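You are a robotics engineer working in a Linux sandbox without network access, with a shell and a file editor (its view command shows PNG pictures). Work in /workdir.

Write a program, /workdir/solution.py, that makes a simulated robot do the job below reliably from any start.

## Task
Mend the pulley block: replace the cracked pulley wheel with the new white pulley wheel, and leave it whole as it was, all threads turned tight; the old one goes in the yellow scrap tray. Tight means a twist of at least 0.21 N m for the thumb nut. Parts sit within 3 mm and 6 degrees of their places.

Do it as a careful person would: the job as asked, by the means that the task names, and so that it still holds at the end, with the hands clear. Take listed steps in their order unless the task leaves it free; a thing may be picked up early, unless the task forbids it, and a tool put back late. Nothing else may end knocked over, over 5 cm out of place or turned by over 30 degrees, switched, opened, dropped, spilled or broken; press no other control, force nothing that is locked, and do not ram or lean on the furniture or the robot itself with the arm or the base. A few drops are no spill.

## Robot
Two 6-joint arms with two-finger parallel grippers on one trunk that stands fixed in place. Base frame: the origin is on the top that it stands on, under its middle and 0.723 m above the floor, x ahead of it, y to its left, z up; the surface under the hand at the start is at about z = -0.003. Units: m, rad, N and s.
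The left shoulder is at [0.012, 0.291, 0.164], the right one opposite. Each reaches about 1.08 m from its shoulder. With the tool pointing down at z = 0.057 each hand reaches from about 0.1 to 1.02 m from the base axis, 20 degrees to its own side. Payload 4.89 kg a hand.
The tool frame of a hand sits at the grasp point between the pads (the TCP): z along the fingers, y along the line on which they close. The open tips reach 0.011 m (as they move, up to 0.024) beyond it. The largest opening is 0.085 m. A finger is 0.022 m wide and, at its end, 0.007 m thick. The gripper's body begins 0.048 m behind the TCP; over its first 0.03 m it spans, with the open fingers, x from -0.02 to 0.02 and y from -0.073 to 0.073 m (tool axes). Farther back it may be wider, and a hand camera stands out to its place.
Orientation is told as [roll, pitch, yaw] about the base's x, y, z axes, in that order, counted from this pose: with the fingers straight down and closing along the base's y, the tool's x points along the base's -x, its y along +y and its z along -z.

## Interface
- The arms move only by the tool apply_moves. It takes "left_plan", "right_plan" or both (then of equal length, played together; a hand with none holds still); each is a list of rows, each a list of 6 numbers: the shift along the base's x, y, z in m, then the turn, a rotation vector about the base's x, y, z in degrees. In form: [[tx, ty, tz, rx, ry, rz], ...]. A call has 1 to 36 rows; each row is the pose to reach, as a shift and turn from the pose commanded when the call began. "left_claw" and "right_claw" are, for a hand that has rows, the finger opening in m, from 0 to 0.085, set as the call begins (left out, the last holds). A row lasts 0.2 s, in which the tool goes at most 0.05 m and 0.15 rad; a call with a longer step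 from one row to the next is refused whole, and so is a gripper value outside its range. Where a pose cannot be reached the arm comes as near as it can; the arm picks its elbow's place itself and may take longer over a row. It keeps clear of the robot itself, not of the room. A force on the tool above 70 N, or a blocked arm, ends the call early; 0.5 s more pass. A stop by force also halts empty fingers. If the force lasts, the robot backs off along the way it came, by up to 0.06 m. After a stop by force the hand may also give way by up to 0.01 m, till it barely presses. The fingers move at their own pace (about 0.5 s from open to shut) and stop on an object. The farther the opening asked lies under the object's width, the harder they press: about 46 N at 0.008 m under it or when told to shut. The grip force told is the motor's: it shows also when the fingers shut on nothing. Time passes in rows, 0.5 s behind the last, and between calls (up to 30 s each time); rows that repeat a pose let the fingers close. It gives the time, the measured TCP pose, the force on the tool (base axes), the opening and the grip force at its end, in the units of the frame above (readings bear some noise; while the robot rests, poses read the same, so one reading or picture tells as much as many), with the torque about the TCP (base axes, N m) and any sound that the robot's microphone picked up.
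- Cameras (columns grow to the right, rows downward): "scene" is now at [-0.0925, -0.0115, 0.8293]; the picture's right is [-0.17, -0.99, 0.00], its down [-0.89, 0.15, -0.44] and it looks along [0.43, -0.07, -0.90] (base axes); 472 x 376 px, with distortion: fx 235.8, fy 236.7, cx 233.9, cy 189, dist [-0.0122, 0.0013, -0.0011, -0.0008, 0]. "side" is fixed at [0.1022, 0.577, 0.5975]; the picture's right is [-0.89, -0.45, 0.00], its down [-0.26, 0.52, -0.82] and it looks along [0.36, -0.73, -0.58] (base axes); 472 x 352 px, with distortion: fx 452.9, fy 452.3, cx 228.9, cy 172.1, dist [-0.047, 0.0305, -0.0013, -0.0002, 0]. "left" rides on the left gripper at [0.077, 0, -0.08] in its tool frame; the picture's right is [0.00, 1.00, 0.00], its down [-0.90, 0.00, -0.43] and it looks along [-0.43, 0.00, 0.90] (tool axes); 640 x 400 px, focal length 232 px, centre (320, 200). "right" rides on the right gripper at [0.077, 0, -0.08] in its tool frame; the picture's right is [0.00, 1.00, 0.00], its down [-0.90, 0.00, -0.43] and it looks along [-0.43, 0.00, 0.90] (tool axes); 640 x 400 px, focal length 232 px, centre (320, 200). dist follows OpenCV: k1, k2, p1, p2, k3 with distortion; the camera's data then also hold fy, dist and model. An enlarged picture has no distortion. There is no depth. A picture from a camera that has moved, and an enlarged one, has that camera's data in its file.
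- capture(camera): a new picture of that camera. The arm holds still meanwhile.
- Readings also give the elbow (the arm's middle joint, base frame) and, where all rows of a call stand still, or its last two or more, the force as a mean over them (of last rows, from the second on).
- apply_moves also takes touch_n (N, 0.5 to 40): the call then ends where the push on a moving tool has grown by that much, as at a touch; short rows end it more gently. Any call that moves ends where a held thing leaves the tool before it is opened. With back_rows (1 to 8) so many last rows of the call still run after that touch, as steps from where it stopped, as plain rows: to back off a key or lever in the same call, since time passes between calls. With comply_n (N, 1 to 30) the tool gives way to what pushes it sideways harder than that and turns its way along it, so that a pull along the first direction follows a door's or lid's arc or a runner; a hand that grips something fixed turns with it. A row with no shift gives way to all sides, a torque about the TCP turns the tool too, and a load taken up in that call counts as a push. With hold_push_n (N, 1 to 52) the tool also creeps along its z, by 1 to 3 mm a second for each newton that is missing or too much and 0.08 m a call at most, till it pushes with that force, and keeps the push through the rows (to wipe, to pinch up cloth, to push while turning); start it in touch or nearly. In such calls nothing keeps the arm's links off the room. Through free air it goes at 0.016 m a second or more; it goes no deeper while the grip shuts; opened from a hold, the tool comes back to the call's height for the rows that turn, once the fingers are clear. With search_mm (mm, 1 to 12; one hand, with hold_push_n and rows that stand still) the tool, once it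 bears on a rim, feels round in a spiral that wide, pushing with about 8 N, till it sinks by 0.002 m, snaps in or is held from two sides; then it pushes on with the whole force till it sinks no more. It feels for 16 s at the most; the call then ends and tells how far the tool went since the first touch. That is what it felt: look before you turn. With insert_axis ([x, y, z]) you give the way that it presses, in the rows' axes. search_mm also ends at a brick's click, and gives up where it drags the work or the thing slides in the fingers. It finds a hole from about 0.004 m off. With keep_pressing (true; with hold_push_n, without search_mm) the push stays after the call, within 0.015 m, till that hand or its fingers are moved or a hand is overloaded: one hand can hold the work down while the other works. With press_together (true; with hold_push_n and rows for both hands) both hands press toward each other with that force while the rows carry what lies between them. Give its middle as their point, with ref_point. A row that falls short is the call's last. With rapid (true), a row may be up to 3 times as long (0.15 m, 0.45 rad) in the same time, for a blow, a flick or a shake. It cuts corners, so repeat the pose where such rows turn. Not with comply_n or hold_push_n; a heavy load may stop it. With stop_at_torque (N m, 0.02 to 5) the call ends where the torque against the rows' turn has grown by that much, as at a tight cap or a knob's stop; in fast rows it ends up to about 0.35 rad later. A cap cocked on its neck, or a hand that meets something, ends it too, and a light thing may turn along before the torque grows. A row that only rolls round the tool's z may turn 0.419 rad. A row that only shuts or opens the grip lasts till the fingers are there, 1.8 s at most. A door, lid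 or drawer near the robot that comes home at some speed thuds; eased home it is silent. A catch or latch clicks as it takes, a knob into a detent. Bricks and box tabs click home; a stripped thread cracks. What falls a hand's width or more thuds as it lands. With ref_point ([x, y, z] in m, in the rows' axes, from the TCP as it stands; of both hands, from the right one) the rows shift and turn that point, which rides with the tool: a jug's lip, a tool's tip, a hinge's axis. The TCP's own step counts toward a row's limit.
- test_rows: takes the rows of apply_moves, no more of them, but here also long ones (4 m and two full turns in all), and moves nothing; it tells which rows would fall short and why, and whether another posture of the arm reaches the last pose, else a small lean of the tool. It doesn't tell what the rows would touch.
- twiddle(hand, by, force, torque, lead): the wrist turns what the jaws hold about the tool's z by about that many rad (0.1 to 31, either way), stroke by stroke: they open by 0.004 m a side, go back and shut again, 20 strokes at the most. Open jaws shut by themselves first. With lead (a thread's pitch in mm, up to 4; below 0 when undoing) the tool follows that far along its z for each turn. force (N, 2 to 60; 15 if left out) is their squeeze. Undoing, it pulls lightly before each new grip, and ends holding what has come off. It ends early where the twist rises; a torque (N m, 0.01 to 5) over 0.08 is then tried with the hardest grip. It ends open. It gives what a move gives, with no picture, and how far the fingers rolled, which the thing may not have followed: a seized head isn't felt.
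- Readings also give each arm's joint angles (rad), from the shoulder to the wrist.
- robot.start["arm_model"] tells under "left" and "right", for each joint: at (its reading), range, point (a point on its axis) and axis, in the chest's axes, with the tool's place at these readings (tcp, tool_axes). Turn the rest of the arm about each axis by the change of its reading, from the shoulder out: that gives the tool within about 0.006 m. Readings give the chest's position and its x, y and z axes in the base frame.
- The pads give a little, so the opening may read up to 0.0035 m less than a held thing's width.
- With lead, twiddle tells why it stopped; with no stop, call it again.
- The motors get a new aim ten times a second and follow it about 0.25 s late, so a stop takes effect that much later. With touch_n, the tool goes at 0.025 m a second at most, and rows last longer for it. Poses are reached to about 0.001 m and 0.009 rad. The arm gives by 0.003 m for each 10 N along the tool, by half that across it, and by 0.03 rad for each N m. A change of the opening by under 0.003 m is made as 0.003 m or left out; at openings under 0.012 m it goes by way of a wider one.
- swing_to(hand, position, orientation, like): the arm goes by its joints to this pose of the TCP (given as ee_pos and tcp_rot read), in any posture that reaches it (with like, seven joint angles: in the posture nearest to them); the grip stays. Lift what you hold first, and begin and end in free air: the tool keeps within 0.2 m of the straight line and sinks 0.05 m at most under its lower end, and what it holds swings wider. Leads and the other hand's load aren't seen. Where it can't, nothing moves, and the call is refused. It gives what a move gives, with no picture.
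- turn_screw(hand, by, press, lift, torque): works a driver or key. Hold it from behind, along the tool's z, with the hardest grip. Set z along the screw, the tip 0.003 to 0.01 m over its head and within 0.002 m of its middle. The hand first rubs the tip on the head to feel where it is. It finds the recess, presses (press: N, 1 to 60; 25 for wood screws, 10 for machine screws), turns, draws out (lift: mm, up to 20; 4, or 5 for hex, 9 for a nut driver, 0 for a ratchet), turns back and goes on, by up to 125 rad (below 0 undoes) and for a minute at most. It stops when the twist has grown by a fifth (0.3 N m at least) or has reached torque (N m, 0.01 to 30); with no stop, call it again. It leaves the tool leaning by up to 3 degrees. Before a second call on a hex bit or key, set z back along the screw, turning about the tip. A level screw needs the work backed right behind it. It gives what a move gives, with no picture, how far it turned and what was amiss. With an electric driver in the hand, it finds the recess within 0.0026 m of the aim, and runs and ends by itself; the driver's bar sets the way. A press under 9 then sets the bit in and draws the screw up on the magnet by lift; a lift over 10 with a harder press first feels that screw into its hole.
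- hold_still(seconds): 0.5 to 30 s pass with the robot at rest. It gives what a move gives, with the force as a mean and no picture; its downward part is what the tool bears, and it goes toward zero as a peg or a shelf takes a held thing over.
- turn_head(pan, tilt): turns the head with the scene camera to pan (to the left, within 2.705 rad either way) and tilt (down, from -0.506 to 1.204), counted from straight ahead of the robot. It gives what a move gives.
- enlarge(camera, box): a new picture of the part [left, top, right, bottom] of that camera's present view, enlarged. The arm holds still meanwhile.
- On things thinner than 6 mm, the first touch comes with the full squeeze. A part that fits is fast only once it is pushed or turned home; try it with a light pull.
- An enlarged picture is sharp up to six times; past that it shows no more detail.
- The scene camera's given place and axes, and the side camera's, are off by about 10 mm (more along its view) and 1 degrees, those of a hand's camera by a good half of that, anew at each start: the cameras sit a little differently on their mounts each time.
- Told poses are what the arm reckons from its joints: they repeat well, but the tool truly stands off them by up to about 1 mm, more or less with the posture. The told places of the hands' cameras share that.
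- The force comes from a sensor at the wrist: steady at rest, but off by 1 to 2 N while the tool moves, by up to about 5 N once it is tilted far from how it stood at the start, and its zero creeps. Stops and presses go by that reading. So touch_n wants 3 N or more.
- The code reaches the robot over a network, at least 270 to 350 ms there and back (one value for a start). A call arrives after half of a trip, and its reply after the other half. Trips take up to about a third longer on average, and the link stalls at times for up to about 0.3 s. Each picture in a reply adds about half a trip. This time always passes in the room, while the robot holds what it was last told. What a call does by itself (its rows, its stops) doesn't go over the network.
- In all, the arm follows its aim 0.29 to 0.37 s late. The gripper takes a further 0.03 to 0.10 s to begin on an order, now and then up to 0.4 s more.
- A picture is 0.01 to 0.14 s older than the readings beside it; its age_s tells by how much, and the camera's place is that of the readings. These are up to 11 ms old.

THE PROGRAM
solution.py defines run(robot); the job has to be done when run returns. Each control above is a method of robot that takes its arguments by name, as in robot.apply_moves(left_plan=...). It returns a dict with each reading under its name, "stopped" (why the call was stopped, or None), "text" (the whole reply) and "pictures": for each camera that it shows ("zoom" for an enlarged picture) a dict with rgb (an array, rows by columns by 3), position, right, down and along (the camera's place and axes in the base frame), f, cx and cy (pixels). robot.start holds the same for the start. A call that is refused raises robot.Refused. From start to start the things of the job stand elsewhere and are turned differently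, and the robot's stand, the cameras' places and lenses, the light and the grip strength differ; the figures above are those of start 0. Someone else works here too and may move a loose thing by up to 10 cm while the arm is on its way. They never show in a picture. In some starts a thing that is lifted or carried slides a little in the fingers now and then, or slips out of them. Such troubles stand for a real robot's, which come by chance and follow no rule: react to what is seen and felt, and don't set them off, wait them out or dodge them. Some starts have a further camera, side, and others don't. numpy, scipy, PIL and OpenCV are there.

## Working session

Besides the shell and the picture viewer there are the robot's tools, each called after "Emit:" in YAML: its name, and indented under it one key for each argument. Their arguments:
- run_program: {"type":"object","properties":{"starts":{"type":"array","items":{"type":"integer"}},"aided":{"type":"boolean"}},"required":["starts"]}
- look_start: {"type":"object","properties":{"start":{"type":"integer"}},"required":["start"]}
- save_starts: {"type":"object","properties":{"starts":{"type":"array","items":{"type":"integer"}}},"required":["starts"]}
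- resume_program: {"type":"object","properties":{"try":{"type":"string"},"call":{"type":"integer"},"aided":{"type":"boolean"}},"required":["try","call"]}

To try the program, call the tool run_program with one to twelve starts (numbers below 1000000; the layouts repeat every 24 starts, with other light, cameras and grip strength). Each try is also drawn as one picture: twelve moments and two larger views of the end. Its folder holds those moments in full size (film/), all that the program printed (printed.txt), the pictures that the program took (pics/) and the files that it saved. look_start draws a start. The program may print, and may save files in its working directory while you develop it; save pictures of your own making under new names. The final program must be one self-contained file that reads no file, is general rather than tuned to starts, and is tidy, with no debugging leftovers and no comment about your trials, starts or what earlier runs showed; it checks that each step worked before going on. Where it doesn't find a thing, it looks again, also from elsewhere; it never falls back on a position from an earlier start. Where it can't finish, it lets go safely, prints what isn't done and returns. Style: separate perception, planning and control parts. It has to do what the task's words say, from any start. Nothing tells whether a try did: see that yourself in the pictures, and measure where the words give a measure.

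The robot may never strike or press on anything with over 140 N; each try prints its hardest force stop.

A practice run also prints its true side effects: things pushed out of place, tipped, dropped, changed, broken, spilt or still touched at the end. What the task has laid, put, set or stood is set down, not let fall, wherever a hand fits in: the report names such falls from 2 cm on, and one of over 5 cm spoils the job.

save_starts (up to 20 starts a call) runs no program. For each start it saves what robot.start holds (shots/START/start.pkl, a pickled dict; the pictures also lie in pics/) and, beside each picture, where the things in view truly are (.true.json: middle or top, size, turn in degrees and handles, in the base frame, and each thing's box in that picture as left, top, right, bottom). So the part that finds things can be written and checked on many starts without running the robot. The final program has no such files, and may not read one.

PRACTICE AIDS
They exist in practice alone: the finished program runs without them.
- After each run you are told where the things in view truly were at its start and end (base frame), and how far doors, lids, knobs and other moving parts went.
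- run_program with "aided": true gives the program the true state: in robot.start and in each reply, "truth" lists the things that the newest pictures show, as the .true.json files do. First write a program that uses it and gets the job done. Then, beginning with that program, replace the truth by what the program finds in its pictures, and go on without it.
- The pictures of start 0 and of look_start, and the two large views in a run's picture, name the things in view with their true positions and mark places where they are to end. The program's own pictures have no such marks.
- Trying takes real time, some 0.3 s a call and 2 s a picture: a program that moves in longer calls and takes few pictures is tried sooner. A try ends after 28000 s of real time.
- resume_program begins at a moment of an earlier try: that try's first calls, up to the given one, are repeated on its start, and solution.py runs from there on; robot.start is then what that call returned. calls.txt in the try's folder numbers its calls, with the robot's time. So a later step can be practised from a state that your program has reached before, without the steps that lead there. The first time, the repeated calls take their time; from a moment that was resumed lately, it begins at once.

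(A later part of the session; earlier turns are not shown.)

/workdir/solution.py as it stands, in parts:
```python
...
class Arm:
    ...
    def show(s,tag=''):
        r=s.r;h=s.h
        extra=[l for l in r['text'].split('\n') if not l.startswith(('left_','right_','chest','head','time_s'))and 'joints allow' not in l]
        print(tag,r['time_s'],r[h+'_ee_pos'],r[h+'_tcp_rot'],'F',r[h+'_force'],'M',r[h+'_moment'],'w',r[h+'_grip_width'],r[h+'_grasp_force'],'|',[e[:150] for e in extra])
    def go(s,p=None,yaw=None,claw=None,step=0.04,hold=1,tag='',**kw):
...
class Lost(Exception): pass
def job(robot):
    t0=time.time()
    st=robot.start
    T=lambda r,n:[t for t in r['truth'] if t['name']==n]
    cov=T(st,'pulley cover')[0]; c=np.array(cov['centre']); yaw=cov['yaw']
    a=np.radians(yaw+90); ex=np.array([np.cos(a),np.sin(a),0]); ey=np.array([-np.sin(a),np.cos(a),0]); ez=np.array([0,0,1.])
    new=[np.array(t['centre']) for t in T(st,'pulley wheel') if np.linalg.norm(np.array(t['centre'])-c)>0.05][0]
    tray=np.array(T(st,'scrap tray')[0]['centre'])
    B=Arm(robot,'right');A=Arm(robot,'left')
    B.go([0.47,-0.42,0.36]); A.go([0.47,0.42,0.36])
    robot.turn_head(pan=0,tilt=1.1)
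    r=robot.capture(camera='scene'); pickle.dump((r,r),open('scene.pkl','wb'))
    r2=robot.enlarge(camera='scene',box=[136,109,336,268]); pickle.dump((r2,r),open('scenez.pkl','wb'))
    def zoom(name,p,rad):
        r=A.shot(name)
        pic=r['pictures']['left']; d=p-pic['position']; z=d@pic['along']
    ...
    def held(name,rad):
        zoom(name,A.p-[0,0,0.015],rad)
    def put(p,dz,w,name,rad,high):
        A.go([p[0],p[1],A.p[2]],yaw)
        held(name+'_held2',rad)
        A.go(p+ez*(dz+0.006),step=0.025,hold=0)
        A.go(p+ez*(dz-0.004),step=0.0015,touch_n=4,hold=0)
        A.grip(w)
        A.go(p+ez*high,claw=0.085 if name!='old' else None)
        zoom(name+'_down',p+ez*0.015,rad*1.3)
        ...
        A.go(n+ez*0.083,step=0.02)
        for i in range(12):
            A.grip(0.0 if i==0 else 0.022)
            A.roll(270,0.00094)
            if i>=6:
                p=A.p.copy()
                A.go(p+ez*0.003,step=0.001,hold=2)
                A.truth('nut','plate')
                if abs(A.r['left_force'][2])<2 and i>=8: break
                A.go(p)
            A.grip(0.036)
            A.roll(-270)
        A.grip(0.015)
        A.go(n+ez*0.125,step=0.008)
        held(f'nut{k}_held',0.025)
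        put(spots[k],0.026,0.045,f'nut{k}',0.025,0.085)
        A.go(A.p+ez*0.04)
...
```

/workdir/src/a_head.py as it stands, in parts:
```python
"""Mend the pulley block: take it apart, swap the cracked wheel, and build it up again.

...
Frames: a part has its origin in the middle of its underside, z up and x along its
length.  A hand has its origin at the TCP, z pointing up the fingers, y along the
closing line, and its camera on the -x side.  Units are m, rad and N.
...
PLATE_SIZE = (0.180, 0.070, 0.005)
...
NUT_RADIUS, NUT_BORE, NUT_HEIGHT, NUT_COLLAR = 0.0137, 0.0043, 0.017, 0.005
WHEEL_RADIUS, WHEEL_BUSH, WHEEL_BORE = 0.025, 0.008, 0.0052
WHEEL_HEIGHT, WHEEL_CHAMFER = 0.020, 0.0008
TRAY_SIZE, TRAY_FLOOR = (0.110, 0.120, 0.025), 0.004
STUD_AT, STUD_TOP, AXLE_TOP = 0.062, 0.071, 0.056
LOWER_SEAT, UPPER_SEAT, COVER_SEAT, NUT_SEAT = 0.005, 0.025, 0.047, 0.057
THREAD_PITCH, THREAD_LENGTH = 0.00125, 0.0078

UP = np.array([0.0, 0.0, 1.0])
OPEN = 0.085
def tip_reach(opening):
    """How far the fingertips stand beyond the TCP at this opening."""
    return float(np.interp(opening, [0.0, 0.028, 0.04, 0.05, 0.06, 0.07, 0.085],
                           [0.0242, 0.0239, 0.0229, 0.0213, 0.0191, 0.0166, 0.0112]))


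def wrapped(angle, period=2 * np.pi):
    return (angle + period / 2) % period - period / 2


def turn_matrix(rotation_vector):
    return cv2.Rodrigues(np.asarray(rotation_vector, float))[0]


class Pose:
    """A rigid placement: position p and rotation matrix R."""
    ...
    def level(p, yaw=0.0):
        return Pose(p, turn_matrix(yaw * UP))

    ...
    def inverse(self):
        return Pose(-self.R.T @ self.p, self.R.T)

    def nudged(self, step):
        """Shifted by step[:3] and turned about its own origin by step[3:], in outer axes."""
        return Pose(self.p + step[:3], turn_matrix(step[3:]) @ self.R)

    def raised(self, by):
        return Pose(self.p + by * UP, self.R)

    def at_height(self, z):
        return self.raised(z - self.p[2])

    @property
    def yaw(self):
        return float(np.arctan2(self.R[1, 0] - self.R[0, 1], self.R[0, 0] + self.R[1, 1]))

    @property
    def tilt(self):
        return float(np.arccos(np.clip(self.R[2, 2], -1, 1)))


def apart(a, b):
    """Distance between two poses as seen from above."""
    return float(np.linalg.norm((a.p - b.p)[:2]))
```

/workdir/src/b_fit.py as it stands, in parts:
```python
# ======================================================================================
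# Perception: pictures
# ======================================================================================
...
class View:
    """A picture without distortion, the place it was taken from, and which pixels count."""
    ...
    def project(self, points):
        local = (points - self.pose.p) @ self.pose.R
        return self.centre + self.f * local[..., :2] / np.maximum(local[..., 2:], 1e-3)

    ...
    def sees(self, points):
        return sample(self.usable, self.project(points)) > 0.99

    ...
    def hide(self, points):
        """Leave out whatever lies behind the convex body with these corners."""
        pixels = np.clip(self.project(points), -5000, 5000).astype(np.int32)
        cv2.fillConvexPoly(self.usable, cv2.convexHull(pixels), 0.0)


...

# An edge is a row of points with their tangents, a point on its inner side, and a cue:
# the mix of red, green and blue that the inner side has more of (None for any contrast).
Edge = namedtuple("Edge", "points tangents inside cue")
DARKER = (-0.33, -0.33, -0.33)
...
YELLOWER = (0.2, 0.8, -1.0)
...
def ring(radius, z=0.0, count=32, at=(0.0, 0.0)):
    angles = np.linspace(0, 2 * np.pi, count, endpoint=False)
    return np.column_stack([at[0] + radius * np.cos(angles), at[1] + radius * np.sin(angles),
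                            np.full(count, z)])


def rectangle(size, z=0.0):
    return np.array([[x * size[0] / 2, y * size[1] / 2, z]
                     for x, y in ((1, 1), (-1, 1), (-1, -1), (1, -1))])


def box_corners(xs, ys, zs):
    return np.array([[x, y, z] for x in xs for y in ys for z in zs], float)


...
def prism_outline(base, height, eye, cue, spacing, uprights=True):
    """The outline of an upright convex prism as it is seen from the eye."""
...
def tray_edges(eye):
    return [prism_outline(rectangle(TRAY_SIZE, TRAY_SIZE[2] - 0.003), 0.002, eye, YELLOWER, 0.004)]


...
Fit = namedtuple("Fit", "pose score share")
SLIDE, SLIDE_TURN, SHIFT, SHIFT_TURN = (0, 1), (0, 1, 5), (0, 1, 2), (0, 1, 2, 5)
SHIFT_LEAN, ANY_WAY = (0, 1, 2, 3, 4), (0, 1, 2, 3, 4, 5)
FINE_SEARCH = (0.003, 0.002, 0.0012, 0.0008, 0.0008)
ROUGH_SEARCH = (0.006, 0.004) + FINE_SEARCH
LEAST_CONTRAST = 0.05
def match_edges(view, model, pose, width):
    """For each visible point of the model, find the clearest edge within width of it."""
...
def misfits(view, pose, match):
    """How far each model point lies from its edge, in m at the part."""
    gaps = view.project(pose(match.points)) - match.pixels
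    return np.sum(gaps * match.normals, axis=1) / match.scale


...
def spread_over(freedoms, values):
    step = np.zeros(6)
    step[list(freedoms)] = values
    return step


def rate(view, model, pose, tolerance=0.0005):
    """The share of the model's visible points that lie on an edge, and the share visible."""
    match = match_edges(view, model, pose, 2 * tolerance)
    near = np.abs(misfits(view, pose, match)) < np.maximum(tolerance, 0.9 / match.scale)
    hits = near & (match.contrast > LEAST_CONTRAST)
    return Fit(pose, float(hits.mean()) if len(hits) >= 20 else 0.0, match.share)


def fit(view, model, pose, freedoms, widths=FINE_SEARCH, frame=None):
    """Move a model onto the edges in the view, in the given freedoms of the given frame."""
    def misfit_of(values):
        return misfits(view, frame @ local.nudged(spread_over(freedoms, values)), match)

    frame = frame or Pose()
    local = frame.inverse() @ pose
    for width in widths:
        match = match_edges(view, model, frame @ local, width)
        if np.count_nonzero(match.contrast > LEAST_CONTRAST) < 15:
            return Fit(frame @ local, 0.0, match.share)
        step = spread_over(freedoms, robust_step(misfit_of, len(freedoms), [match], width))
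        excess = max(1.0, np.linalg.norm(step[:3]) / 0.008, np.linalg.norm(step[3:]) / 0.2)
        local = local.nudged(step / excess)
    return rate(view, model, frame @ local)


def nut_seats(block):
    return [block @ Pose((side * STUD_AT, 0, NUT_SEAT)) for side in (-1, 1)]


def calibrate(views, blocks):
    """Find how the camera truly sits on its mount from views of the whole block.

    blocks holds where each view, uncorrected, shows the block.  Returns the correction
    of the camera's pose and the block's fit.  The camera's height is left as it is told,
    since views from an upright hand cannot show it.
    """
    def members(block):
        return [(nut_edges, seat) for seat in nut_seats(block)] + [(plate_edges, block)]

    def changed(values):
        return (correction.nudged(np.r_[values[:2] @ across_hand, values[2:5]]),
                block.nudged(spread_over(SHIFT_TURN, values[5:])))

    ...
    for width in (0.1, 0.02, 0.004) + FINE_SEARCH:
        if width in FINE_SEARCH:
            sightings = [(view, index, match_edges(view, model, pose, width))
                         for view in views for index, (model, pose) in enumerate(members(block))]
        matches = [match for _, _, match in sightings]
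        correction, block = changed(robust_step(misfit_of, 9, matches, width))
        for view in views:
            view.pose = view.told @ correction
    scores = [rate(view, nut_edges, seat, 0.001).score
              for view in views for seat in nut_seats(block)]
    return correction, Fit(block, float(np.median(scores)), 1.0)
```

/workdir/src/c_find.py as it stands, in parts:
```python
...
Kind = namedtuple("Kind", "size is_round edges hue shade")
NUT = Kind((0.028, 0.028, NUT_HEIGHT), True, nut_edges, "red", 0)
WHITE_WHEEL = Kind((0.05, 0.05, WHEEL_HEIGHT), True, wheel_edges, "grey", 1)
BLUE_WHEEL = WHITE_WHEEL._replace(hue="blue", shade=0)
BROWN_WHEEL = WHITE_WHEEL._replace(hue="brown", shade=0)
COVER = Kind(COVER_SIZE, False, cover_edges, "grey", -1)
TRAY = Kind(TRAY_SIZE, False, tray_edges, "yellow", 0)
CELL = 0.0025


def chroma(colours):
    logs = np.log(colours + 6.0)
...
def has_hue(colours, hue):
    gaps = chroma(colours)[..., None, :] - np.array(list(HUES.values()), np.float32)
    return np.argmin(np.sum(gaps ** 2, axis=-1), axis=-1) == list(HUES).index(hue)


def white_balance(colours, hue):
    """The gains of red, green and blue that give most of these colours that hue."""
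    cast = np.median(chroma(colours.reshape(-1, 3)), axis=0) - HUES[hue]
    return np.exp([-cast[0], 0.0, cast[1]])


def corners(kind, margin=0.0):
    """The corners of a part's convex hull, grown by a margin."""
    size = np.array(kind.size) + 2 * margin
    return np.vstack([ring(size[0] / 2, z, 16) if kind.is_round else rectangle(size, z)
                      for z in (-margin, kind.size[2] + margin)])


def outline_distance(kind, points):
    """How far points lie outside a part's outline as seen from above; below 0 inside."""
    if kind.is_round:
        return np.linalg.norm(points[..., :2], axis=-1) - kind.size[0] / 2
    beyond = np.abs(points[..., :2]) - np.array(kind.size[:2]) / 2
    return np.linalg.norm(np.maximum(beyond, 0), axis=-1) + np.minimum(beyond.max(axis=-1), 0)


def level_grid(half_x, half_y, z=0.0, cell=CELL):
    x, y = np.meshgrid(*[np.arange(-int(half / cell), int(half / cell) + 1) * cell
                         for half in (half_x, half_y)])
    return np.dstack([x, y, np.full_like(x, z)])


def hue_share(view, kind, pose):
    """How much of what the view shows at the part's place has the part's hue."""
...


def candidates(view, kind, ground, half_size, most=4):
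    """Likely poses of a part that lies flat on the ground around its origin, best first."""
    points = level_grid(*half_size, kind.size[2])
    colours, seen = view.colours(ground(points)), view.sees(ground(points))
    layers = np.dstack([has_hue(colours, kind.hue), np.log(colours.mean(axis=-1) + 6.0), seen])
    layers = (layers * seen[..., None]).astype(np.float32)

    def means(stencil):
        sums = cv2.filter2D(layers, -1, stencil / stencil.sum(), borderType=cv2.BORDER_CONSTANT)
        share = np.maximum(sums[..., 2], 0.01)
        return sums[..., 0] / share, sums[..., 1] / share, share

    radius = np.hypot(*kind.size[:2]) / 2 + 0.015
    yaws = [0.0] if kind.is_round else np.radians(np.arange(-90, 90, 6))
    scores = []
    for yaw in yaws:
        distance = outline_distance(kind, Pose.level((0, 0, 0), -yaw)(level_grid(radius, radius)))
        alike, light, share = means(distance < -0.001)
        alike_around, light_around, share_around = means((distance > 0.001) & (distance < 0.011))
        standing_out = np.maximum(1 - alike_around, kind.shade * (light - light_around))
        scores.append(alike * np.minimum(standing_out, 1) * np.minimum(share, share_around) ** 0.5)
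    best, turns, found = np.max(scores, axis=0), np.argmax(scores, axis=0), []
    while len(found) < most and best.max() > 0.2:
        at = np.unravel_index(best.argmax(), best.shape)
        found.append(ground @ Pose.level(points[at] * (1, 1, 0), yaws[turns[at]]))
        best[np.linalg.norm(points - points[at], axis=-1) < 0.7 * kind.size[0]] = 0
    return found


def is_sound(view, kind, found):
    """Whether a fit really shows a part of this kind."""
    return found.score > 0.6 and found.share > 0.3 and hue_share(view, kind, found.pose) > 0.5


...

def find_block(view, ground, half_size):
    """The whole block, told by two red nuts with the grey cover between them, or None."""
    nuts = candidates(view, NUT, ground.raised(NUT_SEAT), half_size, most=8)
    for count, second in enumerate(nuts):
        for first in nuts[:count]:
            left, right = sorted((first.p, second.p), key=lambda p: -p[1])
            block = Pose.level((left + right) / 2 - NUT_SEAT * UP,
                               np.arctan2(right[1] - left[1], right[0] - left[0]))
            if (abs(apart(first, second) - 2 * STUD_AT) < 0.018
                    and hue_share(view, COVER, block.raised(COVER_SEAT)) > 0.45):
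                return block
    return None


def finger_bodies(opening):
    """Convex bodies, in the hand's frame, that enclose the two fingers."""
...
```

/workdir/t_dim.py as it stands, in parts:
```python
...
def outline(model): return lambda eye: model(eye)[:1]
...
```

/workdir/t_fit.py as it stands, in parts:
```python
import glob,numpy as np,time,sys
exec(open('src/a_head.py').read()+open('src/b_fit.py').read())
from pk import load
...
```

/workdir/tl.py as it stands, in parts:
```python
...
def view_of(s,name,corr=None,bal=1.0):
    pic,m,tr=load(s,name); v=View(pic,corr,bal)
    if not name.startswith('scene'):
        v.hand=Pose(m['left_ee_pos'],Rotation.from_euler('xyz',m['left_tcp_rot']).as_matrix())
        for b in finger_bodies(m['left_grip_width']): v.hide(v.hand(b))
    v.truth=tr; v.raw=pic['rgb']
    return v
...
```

```bash
cd /workdir && f=runs/007_start8/printed.txt; grep -a -v "^$" $f | grep -a -v "   T " | sed 's/, /,/g' | awk 'NR>=112 && NR<=135' | cut -c1-190; echo ...; grep -a -v "^$" $f | sed 's/, /,/g' | tail -62 | cut -c1-200 | sed -n '1,16p;44,62p'
```

```text
 go [ 0.3766 -0.0916  0.0917] 276.6 [0.3763,-0.0912,0.0916] [-0.003,0.0,-1.501] F [0.5,0.1,0.1] M [-0.01,0.07,0.0] w 0.0848 0.1 | []
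 go [ 0.3766 -0.0916  0.1317] 279.0 [0.3763,-0.0913,0.1315] [-0.003,0.0,-1.501] F [0.1,0.6,0.4] M [-0.08,0.03,0.01] w 0.0848 0.1 | []
 go [ 0.284  -0.058   0.1317] 280.7 [0.284,-0.0571,0.1313] [0.002,-0.004,-1.499] F [0.5,0.5,0.5] M [-0.06,0.07,0.02] w 0.0848 0.1 | []
 go [ 0.284  -0.058   0.0782] 283.5 [0.2836,-0.0577,0.0786] [0.0,-0.004,-1.501] F [0.5,0.1,0.5] M [-0.02,0.07,0.03] w 0.0447 0.0 | []
grip 0.02 284.8 [0.2836,-0.0577,0.0788] [0.0,-0.002,-1.499] F [0.7,0.3,0.8] M [-0.09,0.13,0.02] w 0.032 34.7 | []
 go [ 0.284  -0.058   0.1267] 288.5 [0.2837,-0.0575,0.1263] [0.0,-0.002,-1.501] F [0.5,0.0,-0.7] M [0.0,0.08,0.01] w 0.032 34.5 | []
 go [ 0.4621 -0.0957  0.1267] 291.6 [0.4624,-0.0953,0.1267] [0.0,-0.004,-1.501] F [0.2,0.5,-0.1] M [-0.08,0.04,0.0] w 0.032 35.0 | []
 go [ 0.4621 -0.0957  0.0372] 294.2 [0.4616,-0.0955,0.037] [0.0,-0.004,-1.501] F [0.4,0.6,0.0] M [-0.09,0.05,0.01] w 0.032 35.1 | []
 go [ 0.4621 -0.0957  0.0272] 296.4 [0.4623,-0.0957,0.0317] [0.0,-0.004,-1.501] F [0.3,0.6,0.8] M [-0.11,0.06,0.02] w 0.032 34.8 | ["stopped in row 7 (left hand): the force on the tool chang
grip 0.045 297.7 [0.4623,-0.0957,0.0316] [0.0,-0.004,-1.501] F [0.3,0.3,1.0] M [-0.04,0.04,0.03] w 0.0455 0.1 | []
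 go [ 0.4621 -0.0957  0.1267] 299.4 [0.4619,-0.0953,0.1267] [0.0,-0.005,-1.501] F [0.4,0.2,0.1] M [-0.03,0.05,0.01] w 0.0853 0.0 | []
 go [ 0.284  -0.058   0.1267] 302.4 [0.2833,-0.0577,0.1266] [0.003,0.004,-1.501] F [0.8,0.2,0.6] M [-0.02,0.12,0.01] w 0.0853 0.0 | []
 go [ 0.284 -0.058  0.055] 305.2 [0.2833,-0.0574,0.0549] [0.001,0.004,-1.501] F [-0.1,0.3,1.3] M [-0.03,-0.01,0.02] w 0.0624 0.1 | []
grip 0.04 306.5 [0.2834,-0.0574,0.0551] [0.001,0.004,-1.501] F [-0.2,-0.2,1.2] M [0.03,-0.03,0.02] w 0.0499 30.5 | []
 go [ 0.284  -0.058   0.0917] 308.8 [0.2832,-0.0574,0.0919] [0.001,0.004,-1.501] F [0.9,0.4,-0.3] M [-0.05,0.13,0.01] w 0.0499 29.6 | []
 go [ 0.284  -0.058   0.1217] 310.1 [0.2835,-0.0573,0.1217] [0.001,0.004,-1.501] F [0.7,0.3,-0.1] M [-0.03,0.11,0.0] w 0.0499 29.9 | []
 go [0.2735 0.0916 0.1217] 312.9 [0.2726,0.0921,0.1211] [0.001,0.004,-1.501] F [0.7,-0.2,-0.1] M [0.03,0.09,0.01] w 0.0499 29.8 | []
 go [0.2735 0.0916 0.036 ] 315.6 [0.2731,0.0927,0.0361] [0.001,0.004,-1.501] F [0.7,0.0,0.3] M [0.0,0.11,0.03] w 0.0499 29.8 | []
 go [0.2735 0.0916 0.026 ] 317.7 [0.2736,0.0913,0.0301] [0.001,0.004,-1.501] F [0.0,0.4,1.2] M [-0.06,0.01,0.02] w 0.0499 30.2 | ["stopped in row 7 (left hand): the force on the tool changed
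grip 0.062 319.4 [0.2736,0.0913,0.03] [0.001,0.004,-1.501] F [0.5,0.6,0.8] M [-0.09,0.07,0.02] w 0.0619 0.0 | []
 go [0.2735 0.0916 0.0917] 320.9 [0.2729,0.0927,0.0919] [0.001,0.002,-1.501] F [0.6,0.2,-0.1] M [-0.04,0.1,0.01] w 0.0848 0.1 | []
 go [0.2735 0.0916 0.1267] 323.1 [0.273,0.0926,0.1267] [0.003,0.002,-1.501] F [0.7,0.7,0.4] M [-0.09,0.1,0.01] w 0.0848 0.0 | []
 go [ 0.284  -0.058   0.1267] 325.0 [0.2836,-0.0576,0.1264] [0.002,-0.002,-1.501] F [0.4,0.7,0.4] M [-0.1,0.07,0.01] w 0.0848 0.1 | []
 go [ 0.284 -0.058  0.035] 328.1 [0.2836,-0.0575,0.0351] [0.002,-0.003,-1.501] F [0.6,0.3,1.1] M [-0.05,0.09,0.02] w 0.0619 0.1 | []
...
 go [0.2797 0.0038 0.1317] 552.0 [0.28,0.0039,0.1318] [0.0,0.0,-0.69] F [0.4,0.6,0.1] M [-0.09,0.06,0.0] w 0.0416 0.1 | []
 go [0.2797 0.0038 0.1317] 554.3 [0.28,0.0038,0.1316] [-0.001,-0.002,-1.501] F [0.2,0.6,0.1] M [-0.08,0.02,0.01] w 0.0853 0.0 | []
 go [ 0.3766 -0.0916  0.1267] 557.1 [0.3773,-0.0919,0.1265] [-0.001,0.0,-1.499] F [0.7,0.8,0.9] M [-0.11,0.1,0.01] w 0.0853 0.0 | []
 go [ 0.3766 -0.0916  0.0327] 560.1 [0.3772,-0.0916,0.0328] [-0.001,-0.002,-1.499] F [0.5,0.5,1.3] M [-0.06,0.07,0.02] w 0.0403 0.1 | []
grip 0.018 561.4 [0.3772,-0.0916,0.033] [-0.001,-0.002,-1.499] F [0.2,0.1,1.5] M [-0.02,0.04,0.01] w 0.0281 28.0 | []
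 go [ 0.3766 -0.0916  0.1267] 563.1 [0.377,-0.0914,0.1266] [-0.001,-0.002,-1.499] F [0.7,0.3,-0.3] M [-0.04,0.1,0.01] w 0.0281 28.4 | []
 go [ 0.2883 -0.1198  0.1267] 564.8 [0.2887,-0.1192,0.1268] [-0.001,-0.002,-1.499] F [1.2,0.1,0.2] M [0.0,0.18,0.01] w 0.0281 28.2 | []
 go [ 0.2883 -0.1198  0.1077] 566.9 [0.289,-0.1196,0.108] [-0.001,-0.002,-1.499] F [0.8,0.5,0.5] M [-0.07,0.11,0.01] w 0.0281 28.7 | []
 go [ 0.2883 -0.1198  0.0897] 569.3 [0.2891,-0.1195,0.0971] [-0.003,0.0,-1.499] F [1.0,0.5,1.2] M [-0.07,0.17,0.01] w 0.0281 28.8 | ["stopped in row 8 (left hand): the force on the tool changed by as 
   T pulley cover [0.284,-0.059,0.059] -86.0 0 [0.054,0.064]
   T thumb nut [0.279,0.003,0.072] -63.0 0 [0.064,0.081]
   T thumb nut [0.289,-0.12,0.08] 3.0 0 [0.071,0.088]
roll 180 572.4 [0.2892,-0.1198,0.0974] [0.0,0.002,1.641] F [0.2,-0.5,-0.1] M [0.09,0.04,0.02] w 0.0281 35.1 | []
roll -270 576.1 [0.2885,-0.1197,0.0958] [0.0,-0.002,-3.063] F [0.8,-0.3,-2.3] M [-0.03,0.15,0.04] w 0.0281 35.2 | []
   T thumb nut [0.279,0.004,0.072] -64.0 0 [0.064,0.081]
   T thumb nut [0.287,-0.12,0.079] 97.0 0 [0.07,0.087]
roll -270 635.3 [0.2889,-0.1198,0.0909] [0.002,-0.004,-3.069] F [0.7,0.3,0.6] M [-0.01,0.11,0.04] w 0.0281 20.4 | []
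grip 0.036 636.6 [0.2889,-0.1198,0.0909] [0.002,-0.004,-3.069] F [0.8,0.1,0.1] M [0.0,0.12,0.01] w 0.0359 0.1 | []
roll 270 639.9 [0.289,-0.1199,0.0907] [0.003,0.002,1.646] F [1.2,0.0,0.4] M [0.01,0.18,0.02] w 0.0359 0.0 | []
grip 0.022 641.2 [0.2888,-0.1199,0.0908] [0.004,0.0,1.642] F [0.2,0.1,0.6] M [0.01,0.08,0.02] w 0.0281 20.4 | []
roll -270 645.3 [0.289,-0.1199,0.0899] [0.002,0.0,-3.067] F [0.4,-0.1,0.4] M [-0.02,0.09,0.04] w 0.0281 20.2 | []
grip 0.036 646.6 [0.289,-0.1199,0.0899] [0.003,0.0,-3.067] F [0.9,0.1,0.5] M [-0.01,0.13,0.01] w 0.0359 0.1 | []
roll 270 649.9 [0.2891,-0.12,0.0895] [0.009,-0.002,1.646] F [0.9,0.7,0.5] M [-0.1,0.13,0.01] w 0.0359 0.1 | []
grip 0.022 651.2 [0.289,-0.12,0.0896] [0.009,-0.002,1.644] F [0.8,1.1,0.4] M [-0.14,0.13,0.01] w 0.0281 20.6 | []
roll -270 653.0 [0.2889,-0.1197,0.0892] [0.004,0.004,0.302] F [1.0,0.1,0.1] M [0.02,0.1,-0.05] w 0.0268 16.8 | ['stopped in row 6 (left hand): the torque grew by the amount asked; the commanded pose i
grip 0.036 654.3 [0.289,-0.1197,0.0893] [0.004,0.004,0.302] F [1.1,0.8,0.3] M [-0.1,0.16,0.01] w 0.0364 0.2 | []
 go [ 0.2889 -0.1197  0.0892] 657.0 [0.2889,-0.1198,0.0891] [0.002,0.002,-0.717] F [0.9,0.5,0.8] M [-0.06,0.13,0.02] w 0.0364 0.1 | []
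twiddle 669.0 [0.2885,-0.12,0.0888] [0.0,0.002,-1.068] F [1.1,0.3,0.8] M [-0.04,0.16,0.02] w 0.04 0.2 | ['fingers rolled: 0.157','strokes: 2','stopped: the twist at the wrist rose to the torque asked 
   T thumb nut [0.28,0.004,0.072] -64.0 0 [0.064,0.081]
   T thumb nut [0.288,-0.12,0.072] -81.0 0 [0.064,0.081]
grip 0.04 670.6 [0.2885,-0.12,0.0888] [0.0,0.002,-1.068] F [0.6,0.4,0.6] M [-0.04,0.09,0.01] w 0.04 0.2 | []
 go [ 0.2883 -0.1198  0.1317] 672.1 [0.2884,-0.1197,0.1319] [0.0,0.002,-1.068] F [0.9,0.7,0.0] M [-0.09,0.13,0.0] w 0.04 0.2 | []
 go [ 0.2883 -0.1198  0.1317] 674.0 [0.2884,-0.1198,0.1316] [-0.002,0.002,-1.501] F [0.5,0.7,-0.1] M [-0.09,0.07,0.0] w 0.0853 0.1 | []
 go [ 0.3339 -0.0545  0.2467] 676.8 [0.3335,-0.0545,0.2467] [-0.002,0.002,-1.501] F [0.8,0.3,-0.2] M [-0.04,0.12,0.01] w 0.0853 0.1 | []
real 892.5101373195648
```

```bash
cd /workdir && python3 - <<'EOF'
s=open('src/b_fit.py').read()
s=s.replace('''# An edge is a row of points with their tangents, a point on its inner side, and a cue:
# the mix of red, green and blue that the inner side has more of (None for any contrast).
Edge = namedtuple("Edge", "points tangents inside cue")''','''# An edge is a row of points with their tangents, a point on its inner side, a cue (the mix
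# of red, green and blue that the inner side has more of, or None for any contrast), and
# how far the real edge may lie from it.
Edge = namedtuple("Edge", "points tangents inside cue slack", defaults=[0.0005])''')
s=s.replace('''    return [prism_outline(rectangle(TRAY_SIZE, TRAY_SIZE[2] - 0.003), 0.002, eye, YELLOWER, 0.004)]''','''    outline = prism_outline(rectangle(TRAY_SIZE), TRAY_SIZE[2], eye, YELLOWER, 0.004, False)
    return [outline._replace(slack=0.002)]''')
old=s[s.index('def rate('):s.index('def fit(')]
s=s.replace(old,'''def rate(view, model, pose):
    """The share of the model's visible points that lie on an edge, and the share visible."""
    slack = max(edge.slack for edge in model(pose.inverse()(view.pose.p)))
    match = match_edges(view, model, pose, 2 * slack)
    near = np.abs(misfits(view, pose, match)) < np.maximum(slack, 0.9 / match.scale)
    hits = near & (match.contrast > LEAST_CONTRAST)
    return Fit(pose, float(hits.mean()) if len(hits) >= 20 else 0.0, match.share)


''')
s=s.replace('''    of the camera's pose and the block's fit.  The camera's height is left as it is told,
    since views from an upright hand cannot show it.''','''    of the camera's pose, the block's pose, and how far the views still disagree on it.
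    The camera's height is left as told, since views from an upright hand cannot show it.''')
i=s.index('    scores = [rate(view, nut_edges, seat, 0.001)')
s=s[:i]+'''    gaps = [apart(fit(view, nut_edges, seat, SLIDE, ROUGH_SEARCH).pose, seat)
            for view in views for seat in nut_seats(block)]
    return correction, block, float(np.median(gaps))
'''
s=s.replace('SHIFT_LEAN, ANY_WAY = (0, 1, 2, 3, 4), (0, 1, 2, 3, 4, 5)','SHIFT_LEAN, ANY_WAY = (0, 1, 2, 3, 4), (0, 1, 2, 3, 4, 5)')
s=s.replace('''SLIDE, SLIDE_TURN, SHIFT, SHIFT_TURN = (0, 1), (0, 1, 5), (0, 1, 2), (0, 1, 2, 5)
SHIFT_LEAN, ANY_WAY = (0, 1, 2, 3, 4), (0, 1, 2, 3, 4, 5)''','''SLIDE, RISE, ROLL, PITCH, TURN = (0, 1), (2,), (3,), (4,), (5,)''')
s=s.replace('spread_over(SHIFT_TURN, values[5:])','spread_over(SLIDE + RISE + TURN, values[5:])')
open('src/b_fit.py','w').write(s)

s=open('src/a_head.py').read()
s=s.replace('TRAY_SIZE, TRAY_FLOOR = (0.110, 0.120, 0.025), 0.004','TRAY_SIZE, TRAY_FLOOR = (0.108, 0.118, 0.025), 0.004')
s=s.replace('THREAD_PITCH, THREAD_LENGTH = 0.00125, 0.0078','THREAD_PITCH, THREAD_LENGTH = 0.00125, 0.0078\nBOARD_SIZE, BOARD_AT = (0.40, 0.34, 0.009), 0.07')
s=s.replace('''length.  A hand has''','''length; the block's y points to the leaflet.  A hand has''')
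s=s.replace('''    @property
    def yaw(self):''','''    def turned(self, by):
        return Pose(self.p, turn_matrix(by * UP) @ self.R)

    def upright(self):
        return Pose.level(self.p, self.yaw)

    @property
    def yaw(self):''')
s+='''

def turn_between(a, b):
    """The rotation vector that takes the axes of pose a to those of pose b."""
    return Rotation.from_matrix(b.R @ a.R.T).as_rotvec()
'''
open('src/a_head.py','w').write(s)

s=open('src/c_find.py').read()
s=s.replace('''        scores.append(alike * np.minimum(standing_out, 1) * np.minimum(share, share_around) ** 0.5)
''','''        standing_out = np.minimum(standing_out, 1)
        if kind.edges is wheel_edges:
            standing_out = (standing_out + 1 - means(distance < WHEEL_BUSH - WHEEL_RADIUS)[0]) / 2
        scores.append(alike ** 2 * standing_out * np.minimum(share, share_around) ** 0.5)
''').replace('best.max() > 0.2','best.max() > 0.15')
old=s[s.index('def is_sound'):s.index('def find_block')]
s=s.replace(old,'''def best_fit(view, kind, starts, freedoms, frame=None):
    """The best of the fits from these starts that show the right hue."""
    best = Fit(None, 0.0, 0.0)
    for start in starts:
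        found = fit(view, kind.edges, start, freedoms + (() if kind.is_round else TURN),
                    ROUGH_SEARCH, frame)
        if (found.score > best.score and found.share > 0.3
                and hue_share(view, kind, found.pose) > 0.4):
            best = found
        if best.score > 0.9:
            break
    return best


def find_resting(view, kind, guess):
    """The pose of a part that rests near the guess, at any height and lean, or None."""
    ground = guess.upright()
    starts = [guess] + candidates(view, kind, ground, np.full(2, kind.size[0] / 2 + 0.03), 2)
    best = best_fit(view, kind, starts, SLIDE)
    if best.score < CLEAR:
        rays = [(start.p - view.pose.p) / (start.p - view.pose.p)[2] for start in starts]
        starts = [Pose(start.p + rise * ray, start.R) for rise in (0, 0.01, -0.01, 0.025, 0.055)
                  for start, ray in zip(starts, rays)]
        free = best_fit(view, kind, starts, SLIDE + RISE + ROLL + PITCH)
        if free.score > best.score + 0.1:
            best = free
    if best.score < SOUND:
        return None
    return best.pose if best.pose.tilt > LEVEL else best.pose.upright()


def find_held(view, kind, in_hand):
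    """Where a part sits in the hand's frame, given where it was gripped, or None."""
    slides = [(x, 0, z, 0, pitch, 0) for pitch in (0, 0.15, -0.15, 0.4, -0.4)
              for x in (0, 0.007, -0.007) for z in (0, -0.007)]
    best = best_fit(view, kind, [view.hand @ in_hand.nudged(slide) for slide in slides],
                    SLIDE + RISE + PITCH, view.hand)
    if best.score < SOUND:
        return None
    found = view.hand.inverse() @ best.pose
    return found if found.tilt > 0.03 else found.upright()


''')
s=s.replace('CELL = 0.0025\n','CELL = 0.0025\nSOUND, CLEAR = 0.55, 0.8   # scores from which a fit is believed, and needs no second opinion\nLEVEL = 0.07               # a lean below this is taken for none\n')
s+='''

class HandCamera:
    """Takes calibrated views with a hand's camera, the fingers masked out."""

    def __init__(self, robot, arm):
        self.robot, self.arm = robot, arm
        self.correction, self.balance = Pose(), 1.0
        self.finder = View(robot.capture(camera=arm.side)["pictures"][arm.side])
        self.mount = arm.pose.inverse() @ self.finder.told

    def wide(self):
        return self._view(self.robot.capture(camera=self.arm.side)["pictures"][self.arm.side])

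    def close_up(self, points):
        """A view enlarged as far as it still takes in these points."""
        self.finder.pose = self.arm.pose @ self.mount @ self.correction
        whole = np.array(self.finder.rgb.shape[1::-1], float)
        pixels = np.clip(self.finder.project(points), 0, whole)
        low, high = pixels.min(axis=0), pixels.max(axis=0)
        size = whole * max(np.max((high - low) / whole), 1 / 6)
        corner = np.clip((low + high - size) / 2, 0, whole - size)
        box = [int(round(value)) for value in np.r_[corner, corner + size]]
        return self._view(self.robot.enlarge(camera=self.arm.side, box=box)["pictures"]["zoom"])

    def raise_by(self, height):
        """Correct the camera's place along the fingers."""
        self.correction = self.correction.nudged(np.r_[height * self.mount.R[2], 0, 0, 0])

    def _view(self, picture):
        view = View(picture, self.correction, self.balance)
        view.hand = view.told @ self.mount.inverse()
        for body in finger_bodies(self.arm.opening):
            view.hide(view.hand(body))
        return view


def head_views(robot):
    """Views from the head of the top in front of the robot: its middle, then all round."""
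    for pan, tilt in ((0, 1.1), (0.4, 1.1), (-0.4, 1.1), (0, 0.9)):
        robot.turn_head(pan=pan, tilt=tilt)
        height, width = robot.start["pictures"]["scene"]["rgb"].shape[:2]
        box = [int(share * length) for share in (0.29, 0.71) for length in (width, height)]
        picture = robot.enlarge(camera="scene", box=box)["pictures"]["zoom"]
        yield View(picture, balance=white_balance(picture["rgb"].astype(np.float32), "grey"))
'''
open('src/c_find.py','w').write(s)
EOF
cat > src/d_plan.py <<'EOF'


# ======================================================================================
# Planning
# ======================================================================================

HOVER = 0.12   # height of the TCP over the board at which a carried part clears everything


class Part:
    """A thing of the job: its seat on the block, if any, and where it was last seen resting."""

    def __init__(self, name, kind, seat=None):
        self.name, self.kind = name, kind
        self.seat = None if seat is None else Pose(seat)
        self.pose = None


def approach_opening(kind):
    return kind.size[1] + 0.012


def grip_height(kind):
    """Height of the TCP over a part's underside: the fingertips end just short of it."""
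    return tip_reach(kind.size[1]) + (NUT_COLLAR - 0.001 if kind is NUT else 0.0015)


def pin_top(kind):
    """Height over the board at which a part leaves the studs or the axle."""
    return AXLE_TOP if kind.edges is wheel_edges else STUD_TOP


def pins(block, level):
    """Convex bodies that enclose the studs and the axle from this height up."""
    low = level - block.p[2]
    return [block(np.vstack([ring(0.005, z, 12, (x, 0)) for z in (low, top)]))
            for x, top in ((-STUD_AT, STUD_TOP), (0, AXLE_TOP), (STUD_AT, STUD_TOP)) if top > low]


def fixtures(block):
    """The plate in its corner stops, the two studs, and the leaflet behind the board."""
    def solid(size, is_round=False):
        return Kind(size, is_round, None, None, 0)

    leaflet = Pose((0, BOARD_AT + BOARD_SIZE[1] / 2, 0), turn_matrix((-0.25, 0, 0)))
    return [(solid((0.2, 0.09, 0.006)), block),
            (solid((0.42, 0.2, 0.28)), block @ leaflet @ Pose((0, 0.1, 0)))] + [
        (solid((0.016, 0.016, STUD_TOP), True), block @ Pose((side * STUD_AT, 0, 0)))
        for side in (-1, 1)]


def hand_points(opening):
    """Points on the outside of the fingers, the gripper's body and its camera."""
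    tip, half = -tip_reach(opening), opening / 2
    finger = np.vstack([box_corners((-0.011, 0, 0.011), (half, half + 0.008), (tip, tip + 0.02)),
                        box_corners((-0.009, 0.009), (half + 0.014,), (tip + 0.012,)),
                        box_corners((-0.015, 0.015), (half + 0.026,), (tip + 0.036,)),
                        box_corners((-0.02, 0.02), (0.073,), (0.048,)),
                        box_corners((-0.105, -0.08, -0.05), (0, 0.03), (0.06, 0.1))])
    return np.vstack([finger, finger * (1, -1, 1), ring(0.05, 0.12, 12)])


def clearance(points, obstacles):
    """The least distance from rows of points to the obstacles; the tray counts by its walls."""
    least = np.inf
    for kind, pose in obstacles:
        local = pose.inverse()(points)
        across = outline_distance(kind, local)
        across = np.abs(across) - 0.004 if kind is TRAY else across
        least = np.minimum(least, np.maximum(across, local[..., 2] - kind.size[2]).min(axis=-1))
    return least


def by_room(hands, opening, obstacles, block):
    """Those hand poses that touch nothing: roomy ones first, then those along the block."""
    points = hand_points(opening)
    rooms = [clearance(hand(points), obstacles) for hand in hands]
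    merits = [min(room, 0.01) - 0.001 * np.linalg.norm(turn_between(block, hand))
              for room, hand in zip(rooms, hands)]
    return [hands[index] for index in np.argsort(merits)[::-1] if rooms[index] > -0.002]


def grip_poses(part, obstacles, block):
    """Hand poses from which the part can be gripped, best first."""
    turns = np.arange(0, 2 * np.pi, np.pi / 12 if part.kind.is_round else np.pi)
    if part.kind.is_round:
        turns += block.yaw - part.pose.yaw
    hands = [part.pose @ Pose.level(grip_height(part.kind) * UP, turn) for turn in turns]
    return by_room(hands, approach_opening(part.kind), obstacles, block)


def tray_poses(tray, kind, in_hand, obstacles, block):
    """Hand poses that stand the held part in the middle of the tray, best first."""
    hands = [tray.pose.raised(TRAY_FLOOR).turned(turn) @ in_hand.inverse()
             for turn in np.arange(4) * np.pi / 2]
    return by_room(hands, approach_opening(kind), obstacles, block)


def parking_poses(kind, in_hand, obstacles, block, most=30):
    """Hand poses that stand the held part on a free spot of the board, best first."""
    inside = level_grid(kind.size[0] / 2, kind.size[1] / 2, cell=0.012)
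    footprint = np.vstack([corners(kind), inside[outline_distance(kind, inside) < 0]])
    points = np.vstack([footprint, in_hand.inverse()(hand_points(approach_opening(kind)))])
    solids = [(shape._replace(hue=None), pose) for shape, pose in obstacles]
    board = block @ Pose((0, BOARD_AT, 0))
    spots = level_grid(BOARD_SIZE[0] / 2, BOARD_SIZE[1] / 2, cell=0.012).reshape(-1, 1, 3)
    options = []
    for turn in (0, np.pi / 2, -np.pi / 2):
        placed = Pose().turned(turn)
        reach = np.abs(spots + placed(footprint)).max(axis=1)[:, :2]
        room = np.minimum(clearance(board(spots + placed(points)), solids),
                          np.min(np.array(BOARD_SIZE[:2]) / 2 - reach, axis=1))
        merit = np.minimum(room, 0.025) - 0.05 * np.linalg.norm(spots[:, 0], axis=1)
        options += [(merit[index] - 0.003 * abs(turn), Pose.level(spots[index, 0], turn))
                    for index in np.flatnonzero(room > 0.005)]
    options.sort(key=lambda option: -option[0])
    return [board @ spot @ in_hand.inverse() for _, spot in options[:most]]


def calibration_poses(block):
    """Hand poses that show the block from all round and from two heights."""
    return [block @ Pose.level((x, y, z), turn) for x, y, z, turn in (
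        (0, 0, 0.19, 0), (0, 0, 0.14, -np.pi / 2), (0, -0.04, 0.14, 0), (0, 0.04, 0.14, 0),
        (0, 0, 0.14, np.pi), (0, 0, 0.14, np.pi / 2))]


def survey_poses(block):
    """Hand poses that between them show the whole board and the table around it."""
    return [block @ Pose.level((x, y, z), turn) for x, y, z, turn in (
        (0, 0.03, 0.25, np.pi / 2), (0.1, 0.05, 0.25, 0), (-0.1, 0.05, 0.25, np.pi),
        (0.05, -0.04, 0.22, np.pi / 2), (-0.08, 0.05, 0.22, 0), (0, 0.12, 0.22, np.pi / 2),
        (0, 0.03, 0.22, -np.pi / 2), (-0.22, 0.02, 0.25, np.pi / 2), (0.18, 0.08, 0.25, 0))]


def sweep_poses():
    """Hand poses that show the top in front of the robot while the block is not yet found."""
    return [Pose.level((x, y, 0.34), 0) for x in (0.35, 0.45) for y in (0, 0.2, -0.15)]
EOF
cat > src/e_control.py <<'EOF'


# ======================================================================================
# Control
# ======================================================================================

class Setback(Exception):
    """A step did not work, but may be tried again."""


class GiveUp(Exception):
    """The job cannot be finished."""


class Arm:
    """Checked moves of one arm."""

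    ROW_TIME, MOST_ROWS = 0.2, 34
    TURN_STEP, ROLL_STEP = 0.14, 0.41
    STROKE = 1.5 * np.pi

    def __init__(self, robot, side):
        self.robot, self.side, self.reading = robot, side, robot.start
        self.shoulder = np.array([0.012, 0.291 if side == "left" else -0.291])

    def _read(self, name):
        return np.array(self.reading[f"{self.side}_{name}"], float)

    @property
    def pose(self):
        return Pose(self._read("ee_pos"),
                    Rotation.from_euler("xyz", self._read("tcp_rot")).as_matrix())

    @property
    def opening(self):
        return float(self._read("grip_width"))

    @property
    def load(self):
        """The downward force on the tool."""
        return -self._read("force")[2]

    @property
    def twist(self):
        """The torque with which the work resists a clockwise turn."""
        return self._read("moment")[2]

    def _bearing(self, pose):
        return np.arctan2(*(pose.p[:2] - self.shoulder)[::-1])

    def wrist(self, pose):
        """How far the wrist is rolled from the middle of its range at this pose."""
        return wrapped(pose.yaw - self._bearing(pose))

    def _way_to(self, target):
        """The shift and turn to a pose, the way round that the wrist can go."""
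        start = self.pose
        turn = turn_between(start, target)
        roll = self._bearing(target) + self.wrist(target) - self._bearing(start) - self.wrist(start)
        if abs(roll - turn[2]) > np.pi:
            turn *= 1 - 2 * np.pi / np.linalg.norm(turn)
        return np.r_[target.p - start.p, turn]

    @staticmethod
    def _rows(way, count):
        return [(np.r_[way[:3], np.degrees(way[3:])] * (row + 1) / count).tolist()
                for row in range(count)]

    def _play(self, way, speed=0.2, turn_step=TURN_STEP, rest=0, claw=None, **options):
        """Go this way in even rows.  Tells whether something stopped the arm."""
        total = 1 + int(max(np.linalg.norm(way[:3]) / (speed * self.ROW_TIME),
                            np.linalg.norm(way[3:]) / turn_step))
        if claw is not None:
            options[f"{self.side}_claw"] = float(claw)
        for done in range(0, total, self.MOST_ROWS):
            count = min(self.MOST_ROWS, total - done)
            rows = self._rows(way * count / total, count)
            options[f"{self.side}_plan"] = rows + rows[-1:] * rest
            self.reading = self.robot.apply_moves(**options)
            if self.reading["stopped"]:
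                return True
        return False

    def _check_at(self, target):
        if (np.linalg.norm(target.p - self.pose.p) > 0.005
                or np.linalg.norm(turn_between(self.pose, target)) > 0.05):
            raise Setback(f"the {self.side} hand did not get to its place")

    def reaches(self, target, down=0.0):
        """Whether the arm can go to a pose, and from there straight down."""
        way = self._way_to(target)
        rows = self._rows(way, 12) + self._rows(way - np.r_[down * UP, 0, 0, 0], 1)
        return "fall short" not in self.robot.test_rows(**{f"{self.side}_plan": rows})["text"]

    def move(self, target, speed=0.2, claw=None):
        """Go to a pose through free air."""
        self._play(self._way_to(target), speed, rest=2, claw=claw)
        self._check_at(target)

    def feel(self, target, speed=0.025, force=4.0):
        """Go toward a pose until something is touched.  Tells whether it was."""
        if self._play(self._way_to(target), speed, rest=1, touch_n=force):
            return True
        self._check_at(target)
        return False

    def shift(self, height, speed):
        """Go straight up or down from the pose that was last commanded."""
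        self._play(np.r_[height * UP, 0, 0, 0], speed, rest=2)

    def grip(self, opening):
        self._play(np.zeros(6), claw=opening)

    def roll(self, angle, rise=0.0, step=ROLL_STEP, **options):
        """Roll the hand about its fingers.  Tells whether something stopped it."""
        axis = self.pose.R[:, 2]
        return self._play(np.r_[rise * axis, angle * axis], turn_step=step, **options)

    def wind(self, end):
        """Roll the wrist to the anticlockwise (1) or clockwise (-1) end of its stroke."""
        self.roll(self.stroke_left(end))

    def stroke_left(self, end):
        return end * self.STROKE / 2 - self.wrist(self.pose)

    def feel_for_hole(self):
        """Bear lightly on a rim and circle until the held part sinks in."""
        self._play(np.zeros(6), rest=2, hold_push_n=8, search_mm=4, insert_axis=[0, 0, -1])


class IdleArm(Arm):
    """The arm that only has to keep out of the way: out at the side, or raised high."""

    WAY_UP = ((0.47, -0.42, 0.36), (0.36, -0.28, 0.40), (0.36, -0.28, 0.60), (0.30, -0.15, 0.65))
    is_raised = False

    def change_place(self):
        self.is_raised = not self.is_raised
        for place in self.WAY_UP[1:] if self.is_raised else self.WAY_UP[-2::-1]:
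            self.move(Pose(place))


class Thread:
    """Turns the thumb nut between the fingers on its stud, stroke by stroke."""

    LEAD = THREAD_PITCH / (2 * np.pi)
    LOOSE_GRIP, LIGHT_GRIP = 0.036, 0.021
    SNUG, TIGHT = 0.12, 0.33

    def __init__(self, arm, seated_height):
        self.arm, self.seated_height = arm, seated_height

    def _fresh_grip(self, end, opening):
        """Let go, wind the wrist to that end, and grip.  Returns the empty hand's reading."""
        self.arm.grip(self.LOOSE_GRIP)
        self.arm.wind(end)
        empty = self.arm.load, self.arm.twist
        self.arm.grip(opening)
        return empty

    def undo(self):
        """Unscrew the nut until a light pull lifts it."""
        arm = self.arm
        to_go = self.seated_height + THREAD_LENGTH - arm.pose.p[2]
        opening = 0.0
        while to_go > -3 * THREAD_PITCH:
            empty_load, _ = self._fresh_grip(-1, opening)
            opening = self.LIGHT_GRIP
            if arm.roll(arm.STROKE, arm.STROKE * self.LEAD):
                raise Setback("a thumb nut did not turn freely")
            to_go -= arm.STROKE * self.LEAD
            if to_go < 0:
                arm.shift(0.003, 0.006)
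                if arm.load - empty_load < 2.5:
                    return
                arm.shift(-0.003, 0.01)
        raise Setback("a thumb nut did not come off")

    def run_down(self):
        """Screw the nut on until it is snug, after a turn back that lets the thread catch."""
        arm = self.arm
        arm.wind(1)
        for stroke in range(int((THREAD_LENGTH + 4 * THREAD_PITCH) / (arm.STROKE * self.LEAD))):
            if stroke:
                self._fresh_grip(1, self.LIGHT_GRIP)
            above = max(arm.pose.p[2] - self.seated_height, 0.0)
            step = arm.ROLL_STEP if above > 2 * THREAD_PITCH else arm.ROLL_STEP / 2
            if arm.roll(-arm.STROKE, -min(arm.STROKE * self.LEAD, above), step,
                        stop_at_torque=self.SNUG):
                return
        raise Setback("a thumb nut did not take the thread")

    def tighten(self):
        """Turn on in small steps until the wrist measures the full twist, and return that."""
        arm = self.arm
        _, zero = self._fresh_grip(1, 0.0)
        before = 0.0
        while arm.stroke_left(-1) < 0:
            twist = arm.twist - zero
            if twist > self.TIGHT and before > 0.8 * self.TIGHT:
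                return twist
            arm.roll(-np.clip(0.6 * (self.TIGHT - twist), 0.03, 0.2), step=0.07, rest=2)
            before = twist
        raise Setback("a thumb nut did not get tight")
EOF
cat > src/f_job.py <<'EOF'


# ======================================================================================
# The job
# ======================================================================================

class Bench:
    """What the robot knows of the work place, and the looking that keeps it up to date."""

    def __init__(self, robot):
        self.robot = robot
        self.arm, self.idle_arm = Arm(robot, "left"), IdleArm(robot, "right")
        self.camera = HandCamera(robot, self.arm)
        self.block = None
        self.parts = []
        self.held, self.in_hand = None, None

    def add(self, name, kind, seat=None):
        part = Part(name, kind, seat)
        if part.seat:
            part.pose = self.block @ part.seat
        self.parts.append(part)
        return part

    def others(self, part):
        return [(other.kind, other.pose) for other in self.parts
                if other.pose and other not in (part, self.held)]

    def obstacles(self, part):
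        return fixtures(self.block) + self.others(part)

    # ---- getting about

    def hover(self, hand):
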